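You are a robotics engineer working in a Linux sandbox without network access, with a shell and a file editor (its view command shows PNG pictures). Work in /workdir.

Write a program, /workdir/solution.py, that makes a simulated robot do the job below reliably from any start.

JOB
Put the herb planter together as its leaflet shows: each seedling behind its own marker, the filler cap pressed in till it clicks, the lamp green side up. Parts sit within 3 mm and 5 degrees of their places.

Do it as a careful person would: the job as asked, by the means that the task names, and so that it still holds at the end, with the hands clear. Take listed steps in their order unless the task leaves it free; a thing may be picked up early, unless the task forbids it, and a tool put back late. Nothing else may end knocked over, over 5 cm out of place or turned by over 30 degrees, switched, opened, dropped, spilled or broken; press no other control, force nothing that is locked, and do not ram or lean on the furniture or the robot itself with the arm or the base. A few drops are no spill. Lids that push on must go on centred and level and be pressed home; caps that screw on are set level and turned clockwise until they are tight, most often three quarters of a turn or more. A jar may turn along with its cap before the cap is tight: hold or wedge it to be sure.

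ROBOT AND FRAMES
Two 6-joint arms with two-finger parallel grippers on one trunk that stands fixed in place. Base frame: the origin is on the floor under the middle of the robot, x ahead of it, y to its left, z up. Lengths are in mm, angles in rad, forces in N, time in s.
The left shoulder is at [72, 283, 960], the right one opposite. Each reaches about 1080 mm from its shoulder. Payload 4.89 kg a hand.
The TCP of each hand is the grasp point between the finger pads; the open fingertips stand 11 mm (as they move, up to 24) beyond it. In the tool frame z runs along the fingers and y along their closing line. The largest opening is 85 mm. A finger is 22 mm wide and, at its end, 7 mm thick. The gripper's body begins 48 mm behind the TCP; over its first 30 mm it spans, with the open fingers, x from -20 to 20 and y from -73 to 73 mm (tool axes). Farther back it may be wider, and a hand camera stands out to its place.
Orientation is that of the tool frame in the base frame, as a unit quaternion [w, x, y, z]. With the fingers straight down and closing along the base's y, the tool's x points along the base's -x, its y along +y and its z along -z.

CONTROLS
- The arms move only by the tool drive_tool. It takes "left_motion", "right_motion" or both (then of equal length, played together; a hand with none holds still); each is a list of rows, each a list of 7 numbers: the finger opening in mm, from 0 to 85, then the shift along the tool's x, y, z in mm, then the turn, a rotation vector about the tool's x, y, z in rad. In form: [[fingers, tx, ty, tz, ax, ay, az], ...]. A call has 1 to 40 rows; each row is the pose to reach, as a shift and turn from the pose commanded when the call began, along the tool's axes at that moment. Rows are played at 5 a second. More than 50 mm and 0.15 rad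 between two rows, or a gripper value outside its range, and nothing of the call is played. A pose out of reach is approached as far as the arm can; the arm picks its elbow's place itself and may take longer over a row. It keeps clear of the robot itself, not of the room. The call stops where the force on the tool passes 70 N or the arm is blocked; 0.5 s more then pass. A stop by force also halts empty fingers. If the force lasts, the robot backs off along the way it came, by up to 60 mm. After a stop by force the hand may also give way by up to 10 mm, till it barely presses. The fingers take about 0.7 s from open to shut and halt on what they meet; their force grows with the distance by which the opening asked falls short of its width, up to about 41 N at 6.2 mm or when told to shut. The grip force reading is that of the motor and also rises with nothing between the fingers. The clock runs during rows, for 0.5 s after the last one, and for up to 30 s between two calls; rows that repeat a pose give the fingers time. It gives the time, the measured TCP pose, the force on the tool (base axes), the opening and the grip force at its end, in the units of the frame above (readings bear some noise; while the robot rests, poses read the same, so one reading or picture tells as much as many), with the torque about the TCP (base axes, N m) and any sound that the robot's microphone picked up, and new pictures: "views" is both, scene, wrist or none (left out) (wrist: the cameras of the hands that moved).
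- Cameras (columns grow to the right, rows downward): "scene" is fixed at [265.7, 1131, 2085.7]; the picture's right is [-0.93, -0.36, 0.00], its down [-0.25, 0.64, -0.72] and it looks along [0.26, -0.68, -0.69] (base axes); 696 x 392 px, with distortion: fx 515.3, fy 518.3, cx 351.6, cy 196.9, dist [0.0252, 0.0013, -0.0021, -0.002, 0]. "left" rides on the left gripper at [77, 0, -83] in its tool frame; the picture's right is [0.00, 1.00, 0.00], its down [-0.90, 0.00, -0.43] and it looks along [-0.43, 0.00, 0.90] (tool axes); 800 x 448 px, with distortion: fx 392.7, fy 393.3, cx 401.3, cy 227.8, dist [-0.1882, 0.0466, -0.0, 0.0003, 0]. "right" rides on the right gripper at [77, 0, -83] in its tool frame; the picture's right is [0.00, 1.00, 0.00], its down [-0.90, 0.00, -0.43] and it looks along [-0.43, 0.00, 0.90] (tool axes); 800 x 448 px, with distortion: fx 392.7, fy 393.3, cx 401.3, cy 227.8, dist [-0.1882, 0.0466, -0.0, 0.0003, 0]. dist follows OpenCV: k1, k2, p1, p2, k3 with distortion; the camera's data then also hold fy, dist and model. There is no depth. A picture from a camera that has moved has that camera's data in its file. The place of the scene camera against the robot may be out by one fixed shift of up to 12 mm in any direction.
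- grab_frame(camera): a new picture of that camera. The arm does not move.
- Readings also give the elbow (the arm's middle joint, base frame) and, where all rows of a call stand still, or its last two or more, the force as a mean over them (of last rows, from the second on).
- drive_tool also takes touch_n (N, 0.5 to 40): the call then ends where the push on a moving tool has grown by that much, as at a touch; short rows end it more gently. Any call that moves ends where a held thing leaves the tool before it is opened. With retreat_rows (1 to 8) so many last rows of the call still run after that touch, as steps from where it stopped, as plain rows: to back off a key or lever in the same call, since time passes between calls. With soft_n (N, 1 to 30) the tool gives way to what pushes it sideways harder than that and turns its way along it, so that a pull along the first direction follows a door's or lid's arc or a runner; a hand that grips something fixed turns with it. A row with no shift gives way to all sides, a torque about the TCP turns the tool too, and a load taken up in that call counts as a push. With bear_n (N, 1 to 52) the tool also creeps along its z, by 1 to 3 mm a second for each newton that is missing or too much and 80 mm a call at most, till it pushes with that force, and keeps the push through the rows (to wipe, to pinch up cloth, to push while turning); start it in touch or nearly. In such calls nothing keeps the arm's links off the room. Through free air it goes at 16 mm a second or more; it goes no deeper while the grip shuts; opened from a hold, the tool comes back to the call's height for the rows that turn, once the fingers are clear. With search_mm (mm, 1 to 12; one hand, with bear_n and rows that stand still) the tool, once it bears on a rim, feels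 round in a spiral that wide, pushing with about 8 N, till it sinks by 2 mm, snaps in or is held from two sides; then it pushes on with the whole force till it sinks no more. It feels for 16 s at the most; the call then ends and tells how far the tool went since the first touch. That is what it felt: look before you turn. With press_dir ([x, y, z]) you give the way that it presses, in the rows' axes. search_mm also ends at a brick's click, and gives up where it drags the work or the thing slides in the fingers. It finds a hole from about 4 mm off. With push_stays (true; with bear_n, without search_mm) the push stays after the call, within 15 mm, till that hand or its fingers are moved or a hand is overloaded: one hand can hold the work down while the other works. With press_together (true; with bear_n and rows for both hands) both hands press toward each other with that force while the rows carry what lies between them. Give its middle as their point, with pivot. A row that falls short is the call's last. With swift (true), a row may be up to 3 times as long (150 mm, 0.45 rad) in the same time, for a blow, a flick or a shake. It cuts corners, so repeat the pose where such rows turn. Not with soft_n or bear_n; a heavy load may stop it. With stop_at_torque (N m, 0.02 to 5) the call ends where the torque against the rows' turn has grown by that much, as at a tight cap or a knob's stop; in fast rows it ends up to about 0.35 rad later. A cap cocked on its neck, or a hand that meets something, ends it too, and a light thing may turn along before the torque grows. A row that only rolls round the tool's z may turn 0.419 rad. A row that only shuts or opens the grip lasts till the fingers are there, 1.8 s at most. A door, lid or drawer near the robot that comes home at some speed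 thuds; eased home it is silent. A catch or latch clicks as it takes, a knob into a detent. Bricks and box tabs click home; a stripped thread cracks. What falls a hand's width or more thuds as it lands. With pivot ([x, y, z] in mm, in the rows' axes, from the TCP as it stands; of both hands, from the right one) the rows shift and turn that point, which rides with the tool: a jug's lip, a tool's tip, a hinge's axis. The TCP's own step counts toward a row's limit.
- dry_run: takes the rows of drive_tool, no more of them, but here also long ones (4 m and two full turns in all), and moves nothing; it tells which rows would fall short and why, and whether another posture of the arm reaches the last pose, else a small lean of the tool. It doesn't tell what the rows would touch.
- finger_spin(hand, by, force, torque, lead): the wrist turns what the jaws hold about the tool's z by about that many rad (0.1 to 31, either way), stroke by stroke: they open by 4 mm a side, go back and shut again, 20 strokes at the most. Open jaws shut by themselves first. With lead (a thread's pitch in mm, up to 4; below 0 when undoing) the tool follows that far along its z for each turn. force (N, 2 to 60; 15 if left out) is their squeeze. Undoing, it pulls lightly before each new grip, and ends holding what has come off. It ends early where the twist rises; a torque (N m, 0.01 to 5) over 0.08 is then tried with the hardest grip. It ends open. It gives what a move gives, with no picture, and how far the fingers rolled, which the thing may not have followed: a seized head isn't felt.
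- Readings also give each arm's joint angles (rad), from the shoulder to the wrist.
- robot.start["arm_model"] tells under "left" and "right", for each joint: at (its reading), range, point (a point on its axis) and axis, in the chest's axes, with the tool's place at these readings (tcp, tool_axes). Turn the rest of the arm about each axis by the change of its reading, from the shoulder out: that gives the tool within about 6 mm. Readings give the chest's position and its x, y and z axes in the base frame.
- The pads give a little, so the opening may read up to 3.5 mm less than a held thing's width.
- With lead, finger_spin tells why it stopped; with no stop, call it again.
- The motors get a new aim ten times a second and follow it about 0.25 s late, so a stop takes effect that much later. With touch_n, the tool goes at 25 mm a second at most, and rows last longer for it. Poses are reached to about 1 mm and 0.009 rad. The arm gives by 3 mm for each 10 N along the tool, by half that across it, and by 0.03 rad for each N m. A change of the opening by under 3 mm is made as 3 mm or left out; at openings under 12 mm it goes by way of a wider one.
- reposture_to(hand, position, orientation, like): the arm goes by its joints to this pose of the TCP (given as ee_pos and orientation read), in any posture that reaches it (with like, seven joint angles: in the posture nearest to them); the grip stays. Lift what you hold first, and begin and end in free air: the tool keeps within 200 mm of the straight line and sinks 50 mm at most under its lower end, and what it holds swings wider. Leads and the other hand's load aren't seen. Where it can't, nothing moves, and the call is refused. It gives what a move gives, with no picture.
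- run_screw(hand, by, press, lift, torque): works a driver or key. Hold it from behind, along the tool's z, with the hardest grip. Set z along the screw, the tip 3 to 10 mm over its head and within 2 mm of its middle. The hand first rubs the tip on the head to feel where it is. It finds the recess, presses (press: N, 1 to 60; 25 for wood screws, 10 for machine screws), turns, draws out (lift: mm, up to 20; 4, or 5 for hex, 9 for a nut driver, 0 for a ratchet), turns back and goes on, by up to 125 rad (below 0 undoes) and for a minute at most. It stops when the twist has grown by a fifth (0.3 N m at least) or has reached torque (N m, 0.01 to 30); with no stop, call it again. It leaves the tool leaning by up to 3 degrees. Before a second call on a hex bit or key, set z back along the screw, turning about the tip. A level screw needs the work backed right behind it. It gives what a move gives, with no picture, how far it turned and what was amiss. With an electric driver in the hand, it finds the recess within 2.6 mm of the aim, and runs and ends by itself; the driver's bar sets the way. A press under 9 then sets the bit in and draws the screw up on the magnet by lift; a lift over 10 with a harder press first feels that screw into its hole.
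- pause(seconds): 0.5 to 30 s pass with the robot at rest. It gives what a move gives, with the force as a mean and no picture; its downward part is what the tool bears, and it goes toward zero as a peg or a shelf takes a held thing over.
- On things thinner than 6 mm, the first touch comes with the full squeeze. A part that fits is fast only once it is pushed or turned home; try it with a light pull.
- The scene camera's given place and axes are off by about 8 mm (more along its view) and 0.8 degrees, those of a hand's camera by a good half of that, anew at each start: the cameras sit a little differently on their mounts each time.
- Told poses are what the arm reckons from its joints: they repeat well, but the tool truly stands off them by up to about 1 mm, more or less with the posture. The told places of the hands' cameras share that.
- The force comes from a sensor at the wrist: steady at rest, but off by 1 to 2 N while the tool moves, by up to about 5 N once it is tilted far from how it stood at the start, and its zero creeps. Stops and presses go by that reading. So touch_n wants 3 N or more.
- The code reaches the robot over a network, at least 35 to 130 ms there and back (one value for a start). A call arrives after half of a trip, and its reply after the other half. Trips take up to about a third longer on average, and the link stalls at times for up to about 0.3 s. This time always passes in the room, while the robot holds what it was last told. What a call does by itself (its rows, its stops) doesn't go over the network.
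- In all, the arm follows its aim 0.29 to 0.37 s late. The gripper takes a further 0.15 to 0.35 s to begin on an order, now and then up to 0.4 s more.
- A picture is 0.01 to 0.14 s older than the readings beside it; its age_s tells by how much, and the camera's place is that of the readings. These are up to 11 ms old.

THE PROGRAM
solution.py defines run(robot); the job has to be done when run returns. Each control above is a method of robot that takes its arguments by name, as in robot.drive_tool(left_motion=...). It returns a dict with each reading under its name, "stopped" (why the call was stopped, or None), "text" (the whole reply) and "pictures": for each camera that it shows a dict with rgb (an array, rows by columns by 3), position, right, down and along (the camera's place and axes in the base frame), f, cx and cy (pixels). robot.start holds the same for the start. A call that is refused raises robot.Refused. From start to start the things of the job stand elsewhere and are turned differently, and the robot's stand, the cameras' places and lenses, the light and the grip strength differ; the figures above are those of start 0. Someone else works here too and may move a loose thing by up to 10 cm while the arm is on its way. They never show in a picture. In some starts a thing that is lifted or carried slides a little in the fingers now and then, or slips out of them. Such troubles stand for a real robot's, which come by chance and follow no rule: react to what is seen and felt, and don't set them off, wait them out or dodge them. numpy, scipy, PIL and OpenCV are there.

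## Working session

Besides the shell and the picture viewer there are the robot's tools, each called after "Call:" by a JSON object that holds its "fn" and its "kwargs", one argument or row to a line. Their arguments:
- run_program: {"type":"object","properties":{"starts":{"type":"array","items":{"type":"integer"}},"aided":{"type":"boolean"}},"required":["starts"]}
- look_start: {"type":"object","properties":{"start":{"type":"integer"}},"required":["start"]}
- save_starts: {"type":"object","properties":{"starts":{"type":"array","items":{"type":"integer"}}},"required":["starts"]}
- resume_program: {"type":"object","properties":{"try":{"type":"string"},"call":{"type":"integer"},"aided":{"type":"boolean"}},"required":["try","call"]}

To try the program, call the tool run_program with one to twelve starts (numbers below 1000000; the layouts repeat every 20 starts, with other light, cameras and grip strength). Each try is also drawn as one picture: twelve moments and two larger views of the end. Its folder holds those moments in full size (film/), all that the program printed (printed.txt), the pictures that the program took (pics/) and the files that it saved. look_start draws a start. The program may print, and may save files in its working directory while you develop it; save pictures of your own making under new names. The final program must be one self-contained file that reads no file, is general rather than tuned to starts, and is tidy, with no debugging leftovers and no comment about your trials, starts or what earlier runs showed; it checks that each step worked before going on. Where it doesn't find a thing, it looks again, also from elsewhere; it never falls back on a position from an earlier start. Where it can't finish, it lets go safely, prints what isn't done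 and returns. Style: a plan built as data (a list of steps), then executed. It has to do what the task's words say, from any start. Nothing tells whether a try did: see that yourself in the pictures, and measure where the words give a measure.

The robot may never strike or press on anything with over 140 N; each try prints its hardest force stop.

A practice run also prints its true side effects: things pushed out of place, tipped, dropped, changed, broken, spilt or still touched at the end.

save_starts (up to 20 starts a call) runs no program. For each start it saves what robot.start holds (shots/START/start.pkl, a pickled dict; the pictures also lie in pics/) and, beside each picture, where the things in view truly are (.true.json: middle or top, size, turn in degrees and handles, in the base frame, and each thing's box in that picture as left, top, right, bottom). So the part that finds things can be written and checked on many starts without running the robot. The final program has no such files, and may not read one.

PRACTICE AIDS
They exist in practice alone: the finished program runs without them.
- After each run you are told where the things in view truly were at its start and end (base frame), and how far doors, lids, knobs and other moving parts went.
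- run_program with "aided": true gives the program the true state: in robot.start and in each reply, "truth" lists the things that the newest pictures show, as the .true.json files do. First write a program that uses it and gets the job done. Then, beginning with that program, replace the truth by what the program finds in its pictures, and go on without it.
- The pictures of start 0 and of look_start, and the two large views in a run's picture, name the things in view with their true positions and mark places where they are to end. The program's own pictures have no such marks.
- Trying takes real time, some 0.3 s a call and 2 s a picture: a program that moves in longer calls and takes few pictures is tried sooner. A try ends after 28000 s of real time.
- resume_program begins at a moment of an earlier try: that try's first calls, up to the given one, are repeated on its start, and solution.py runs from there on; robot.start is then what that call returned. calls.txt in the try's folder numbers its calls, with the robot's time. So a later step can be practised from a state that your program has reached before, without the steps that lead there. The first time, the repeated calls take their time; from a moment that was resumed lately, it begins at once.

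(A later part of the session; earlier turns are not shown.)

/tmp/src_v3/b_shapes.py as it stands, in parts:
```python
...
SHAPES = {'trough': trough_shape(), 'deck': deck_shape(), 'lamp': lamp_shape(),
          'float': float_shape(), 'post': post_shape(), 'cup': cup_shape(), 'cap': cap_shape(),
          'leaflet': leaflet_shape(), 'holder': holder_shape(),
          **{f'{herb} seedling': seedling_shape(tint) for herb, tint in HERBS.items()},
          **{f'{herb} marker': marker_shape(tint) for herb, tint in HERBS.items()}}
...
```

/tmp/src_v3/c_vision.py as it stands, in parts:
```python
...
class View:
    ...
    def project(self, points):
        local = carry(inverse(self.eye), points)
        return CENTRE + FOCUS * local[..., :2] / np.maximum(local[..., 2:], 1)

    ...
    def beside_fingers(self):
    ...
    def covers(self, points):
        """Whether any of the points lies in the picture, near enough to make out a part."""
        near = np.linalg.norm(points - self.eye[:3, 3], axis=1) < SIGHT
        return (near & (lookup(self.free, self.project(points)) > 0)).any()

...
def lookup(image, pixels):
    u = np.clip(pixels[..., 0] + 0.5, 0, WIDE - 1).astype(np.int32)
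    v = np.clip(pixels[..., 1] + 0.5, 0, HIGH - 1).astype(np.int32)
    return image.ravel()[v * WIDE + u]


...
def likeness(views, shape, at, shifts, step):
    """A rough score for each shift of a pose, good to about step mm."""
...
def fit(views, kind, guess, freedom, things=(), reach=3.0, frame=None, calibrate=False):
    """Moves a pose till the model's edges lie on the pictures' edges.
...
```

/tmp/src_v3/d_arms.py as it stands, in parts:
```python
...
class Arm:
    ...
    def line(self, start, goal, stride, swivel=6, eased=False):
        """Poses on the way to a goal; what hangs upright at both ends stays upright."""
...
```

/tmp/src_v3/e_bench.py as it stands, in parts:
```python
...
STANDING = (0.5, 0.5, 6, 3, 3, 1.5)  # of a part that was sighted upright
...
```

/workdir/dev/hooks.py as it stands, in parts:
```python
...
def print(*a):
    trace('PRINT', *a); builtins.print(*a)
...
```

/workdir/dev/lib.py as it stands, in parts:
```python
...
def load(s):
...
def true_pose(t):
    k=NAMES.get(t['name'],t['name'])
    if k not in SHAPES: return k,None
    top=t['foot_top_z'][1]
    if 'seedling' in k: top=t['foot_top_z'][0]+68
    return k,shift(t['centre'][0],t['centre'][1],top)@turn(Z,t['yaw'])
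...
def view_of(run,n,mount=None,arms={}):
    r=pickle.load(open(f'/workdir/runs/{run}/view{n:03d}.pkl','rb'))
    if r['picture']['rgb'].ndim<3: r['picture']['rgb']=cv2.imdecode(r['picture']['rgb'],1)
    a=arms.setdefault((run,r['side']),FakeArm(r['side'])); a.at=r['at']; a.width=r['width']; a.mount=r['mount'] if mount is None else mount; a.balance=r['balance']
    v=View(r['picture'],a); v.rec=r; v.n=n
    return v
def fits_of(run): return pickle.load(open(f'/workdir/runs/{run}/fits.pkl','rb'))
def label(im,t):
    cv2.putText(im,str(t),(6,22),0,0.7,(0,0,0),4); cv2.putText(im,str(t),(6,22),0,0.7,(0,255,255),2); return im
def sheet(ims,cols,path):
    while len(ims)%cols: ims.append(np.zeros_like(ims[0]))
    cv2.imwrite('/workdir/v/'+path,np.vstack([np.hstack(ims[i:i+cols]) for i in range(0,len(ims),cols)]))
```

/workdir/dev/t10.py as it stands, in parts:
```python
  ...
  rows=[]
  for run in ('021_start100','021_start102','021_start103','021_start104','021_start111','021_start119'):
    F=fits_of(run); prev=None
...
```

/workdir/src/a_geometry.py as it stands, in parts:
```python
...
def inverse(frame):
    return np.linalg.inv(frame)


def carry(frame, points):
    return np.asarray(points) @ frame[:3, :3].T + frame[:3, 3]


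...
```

View /workdir/v/sv.png

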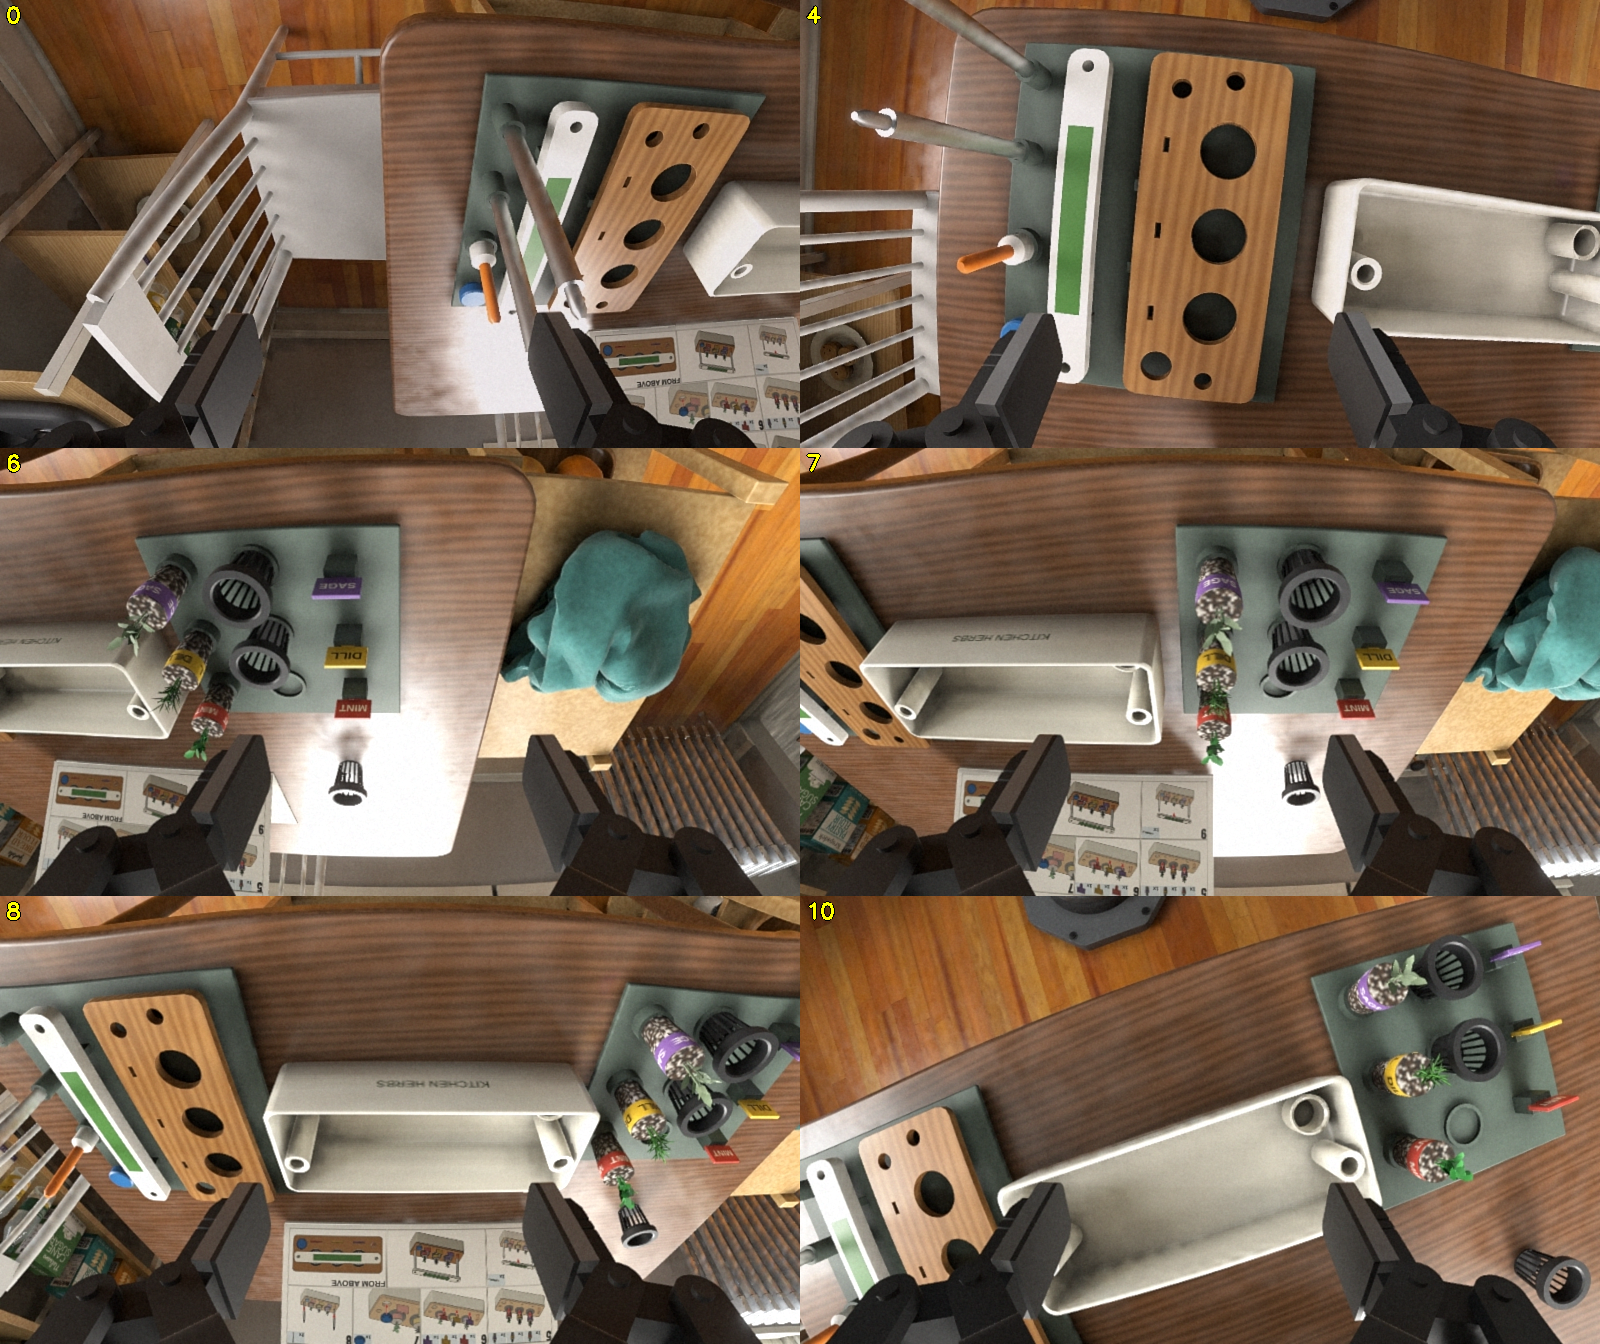

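```bash
cd /workdir/dev; cat > t11.py <<'E'
from lib import *
def ortho(run,ns):
    xs=np.arange(1300,500,-2.); ys=np.arange(800,-800,-2.)
    P=np.stack(np.meshgrid(xs,ys,indexing='ij'),-1); P=np.concatenate([P,np.full(P.shape[:2]+(1,),750.)],-1)
    acc=np.zeros(P.shape[:2]+(3,)); wsum=np.zeros(P.shape[:2])
    for n in ns:
        v=view_of(run,n); u=v.project(P.reshape(-1,3)).reshape(P.shape[:2]+(2,))
        d=carry(inverse(v.eye),P)
        w=lookup(v.beside_fingers(),u)*(d[...,2]>10)/np.linalg.norm(d,axis=-1)**8*1e20
        acc+=cv2.remap(v.rgb,u.astype(np.float32),None,cv2.INTER_LINEAR)*w[...,None]; wsum+=w
    im=(acc/(wsum[...,None]+1e-9)).astype(np.uint8)[:,:,::-1].copy()
    for y in range(-700,800,100): cv2.putText(im,str(y),((800-y)//2-12,395),0,0.35,(0,255,255),1); cv2.line(im,((800-y)//2,375),((800-y)//2,382),(0,255,255))
    for x in range(600,1300,100): cv2.putText(im,str(x),(2,(1300-x)//2+4),0,0.35,(0,255,255),1)
    return label(im,run)
sheet([ortho(r,range(12)) for r in ('021_start101','021_start104','021_start103','021_start119','021_start116','021_start100')],2,'o.png')
E
python t11.py
```

```text
(no output)
```

View /workdir/v/o.png

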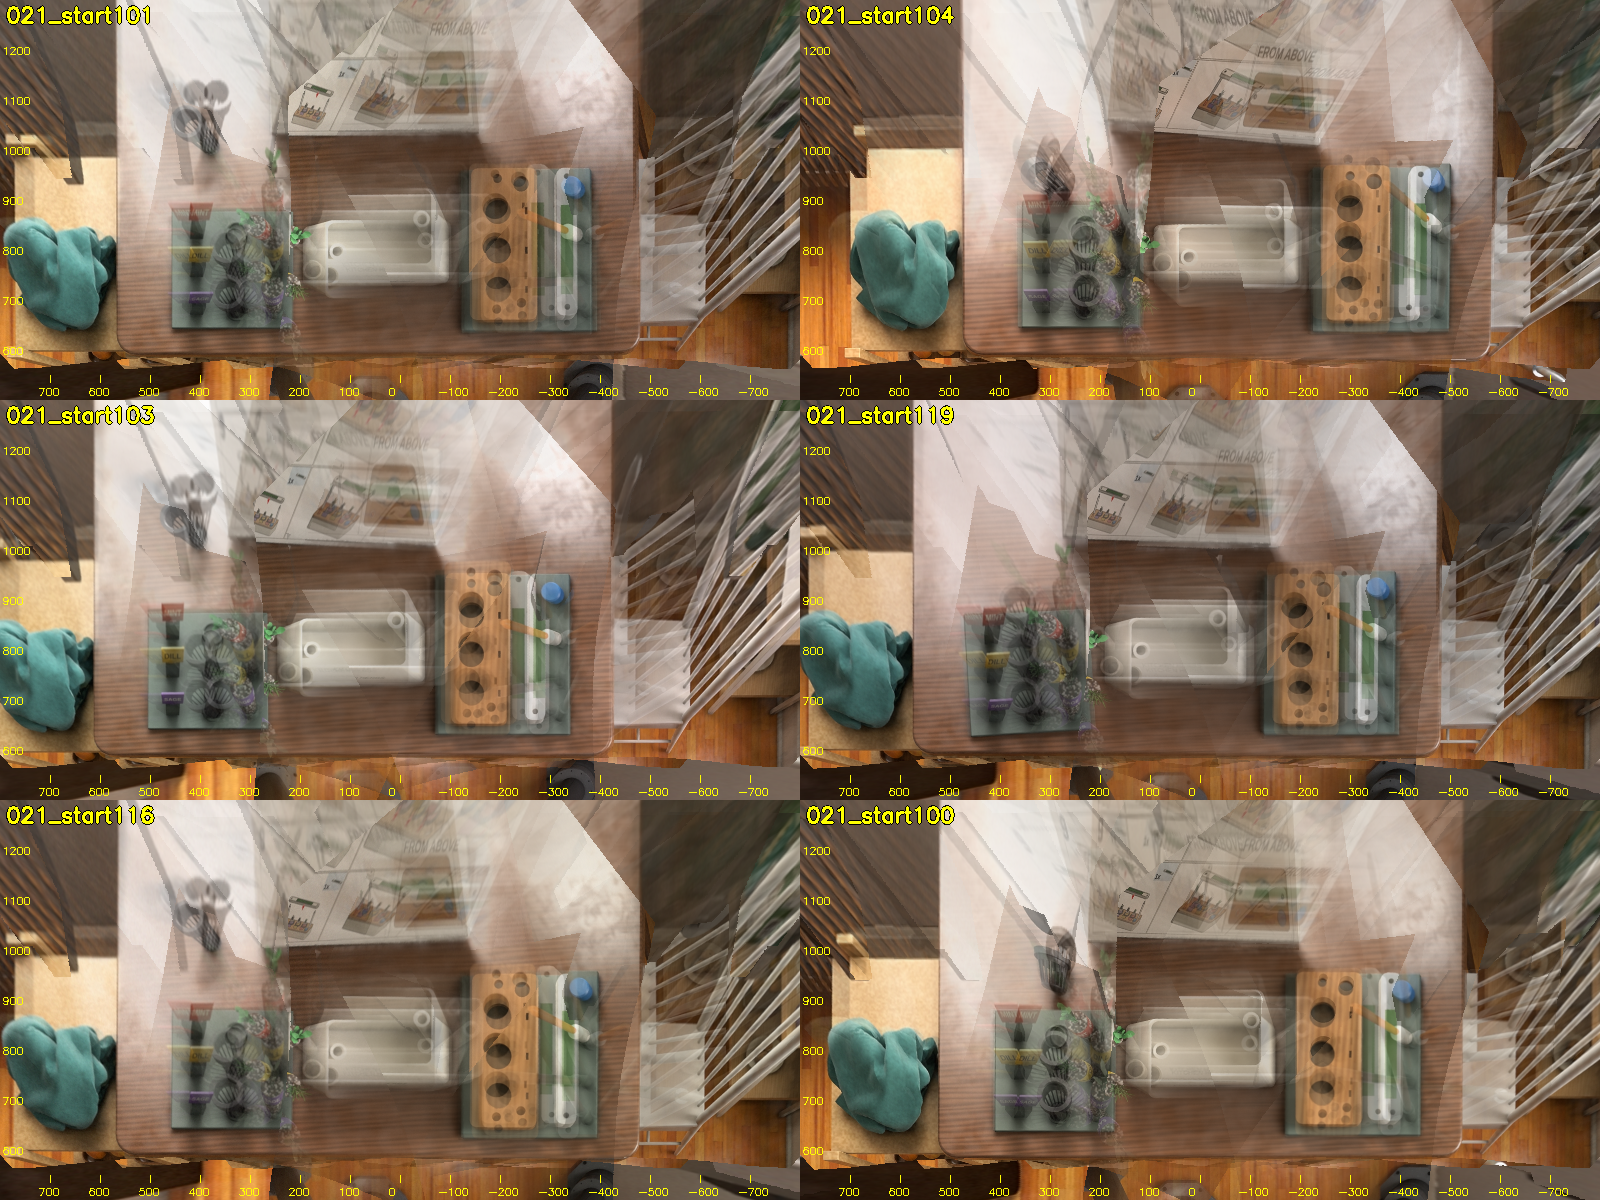

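```bash
cd /workdir/dev; cat > t12.py <<'E'
from lib import *
import json
for run,lay in (('021_start101',1),('021_start103',3),('021_start109',9),('021_start116',16),('021_start102',2),('021_start111',11)):
    T=json.load(open(f'/workdir/shots/{lay}/pics/000_scene.true.json'))['things']
    c=max((t for t in T if t['name']=='net cup'),key=lambda t:t['centre'][0])
    at=true_pose(c)[1]; base=12 if lay==9 else 0
    V=[view_of(run,n) for n in range(base+6,base+12)]
    V=[view_of(run,n,view_of(run,base+12).rec['mount'] if view_of(run,base+12).rec['side']=='left' else None) for n in range(base+6,base+12)]
    F=[f for f in fits_of(run) if f['views'][-1]>=base+6 and f['views'][-1]<base+12]; V[0].arm.mount=F[-1]['mount']
    V=[v for v in V if v.covers(carry(at,SHAPES['cup'].skin))]
    f=fit(V,'cup',at,STANDING)
    print(run,at[:3,3],[v.n for v in V],f.at[:3,3]-at[:3,3],'e%.2f c%.2f n%d'%(f.edges,f.colours,f.count),'like',likeness(V,SHAPES['cup'],at,np.zeros((1,3)),3.))
    print('   ',[('%.2f %.2f %d'%fit([v],'cup',at,STANDING)[1:4]) for v in V])
E
python t12.py; grep -n -B3 -A1 -E "force|blocked" ../runs/021_start116/trace.txt | cut -c1-260 | head -30
```

```text
021_start101 [1014.  385.  805.] [6, 7, 10] [ 0.33 -0.4  -0.24] e0.72 c0.30 n265 like [0.]
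    ['0.65 0.09 97', '0.73 0.09 98', '0.81 0.81 67']
021_start103 [1029.  410.  805.] [6, 10] [ 0.37  0.93 -0.65] e0.69 c0.47 n132 like [0.27]
    ['0.65 0.32 97', '0.79 0.95 35']
021_start109 [995. 450. 805.] [18, 19, 22] [ 0.63 -0.34 -0.  ] e0.74 c0.30 n199 like [0.]
    ['0.64 0.15 95', '0.81 0.14 32', '0.81 0.58 72']
021_start116 [1019.  383.  805.] [6, 7, 10] [0.17 0.81 0.64] e0.66 c0.31 n274 like [0.]
    ['0.66 0.09 97', '0.69 0.04 96', '0.72 0.75 78']
021_start102 [920. 309. 805.] [6, 7, 8, 10] [-1.2   1.42 -0.42] e0.74 c0.72 n375 like [0.34]
    ['0.77 0.82 88', '0.75 0.32 94', '0.76 0.71 96', '0.80 0.98 91']
021_start111 [963.  15. 805.] [7, 8, 9, 10, 11] [ 0.29  0.22 -0.48] e0.76 c0.44 n293 like [0.28]
    ['0.00 0.70 0', '0.72 0.48 96', '0.69 0.54 94', '0.56 0.70 6', '0.78 0.37 96']
319- 777.4  911 DETOUR cup 57.19388801320393 (array([641.1 ,  36.82, 779.76]), array([-0.84, -0.49,  0.22]))
320- 777.4  911 FETCH cup [1077.86 -768.38  846.4 ] right cost 57.2 ((0, 0, -7), 0, 53, 10) tilt 90 slack 8 roll 114
321- 777.5  949   OFF call 163 right aim [1007.46 -766.22  886.24] off [-2.46  0.12 31.66] [-2.01  1.18 -0.24]
322: 777.5  950   call 164 right {} [1006.6, -765.2, 918.1] F [0.1, 8.2, 11.7] w 68.0 67.5 0.1 {'stopped': 'stopped in row 3 (right hand): the force on the tool passed its limit at 94 N (the readings are from after the stop); the commanded pose is now the meas
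323: 777.5  950 PRINT net cup for the sage: the right arm was stopped in row 3 (right hand): the force on the tool passed its limit at 94 N (the readings are from after the stop); the commanded pose is now the measured one
324- 777.5  950 STATE 164 net cup for the sage
--
326- 810.3  950 FETCH cup [1077.86 -768.38  846.4 ] right cost 57.2 ((0, 0, -7), 0, 53, 10) tilt 90 slack 8 roll 114
327- 810.3  983   call 165 right {} [1004.7, -767.1, 919.0] F [-2.5, 5.3, 59.7] w 68.0 64.5 0.2 {'stops so far': '1, the hardest at 94 N'}
328- 810.3  983   OFF call 165 right aim [1007.46 -766.22  886.24] off [-2.76 -0.88 32.76] [-1.36 -0.01 -0.25]
329: 810.4  985   call 166 right {} [1006.5, -766.2, 919.4] F [-1.7, 8.9, 11.2] w 68.0 68.1 0.0 {'stopped': 'stopped in row 3 (right hand): the force on the tool passed its limit at 90 N (the readings are from after the stop); the commanded pose is now the mea
330: 810.4  985 PRINT net cup for the sage: the right arm was stopped in row 3 (right hand): the force on the tool passed its limit at 90 N (the readings are from after the stop); the commanded pose is now the measured one
331- 810.4  985 STATE 166 net cup for the sage
--
333- 842.1  985 FETCH cup [1077.86 -768.38  846.4 ] right cost 57.2 ((0, 0, -7), 0, 53, 10) tilt 90 slack 8 roll 114
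334- 842.2 1017   call 167 right {} [1005.2, -767.5, 919.0] F [1.1, 3.5, 61.6] w 68.0 63.9 0.1 {'stops so far': '2, the hardest at 94 N'}
335- 842.2 1017   OFF call 167 right aim [1007.46 -766.22  886.24] off [-2.26 -1.28 32.76] [-1.4  -0.12  0.01]
336: 842.2 1018   call 168 right {} [1007.8, -766.7, 918.5] F [-0.1, 7.8, 13.0] w 68.0 68.1 0.1 {'stopped': 'stopped in row 2 (right hand): the force on the tool passed its limit at 96 N (the readings are from after the stop); the commanded pose is now the mea
337: 842.2 1018 PRINT net cup for the sage: the right arm was stopped in row 2 (right hand): the force on the tool passed its limit at 96 N (the readings are from after the stop); the commanded pose is now the measured one
338- 842.3 1027   call 169 right {} [534.3, -526.1, 1083.5] F [0.2, 0.0, 0.5] w 68.0 68.4 0.0 {'stops so far': '3, the hardest at 96 N'}
```

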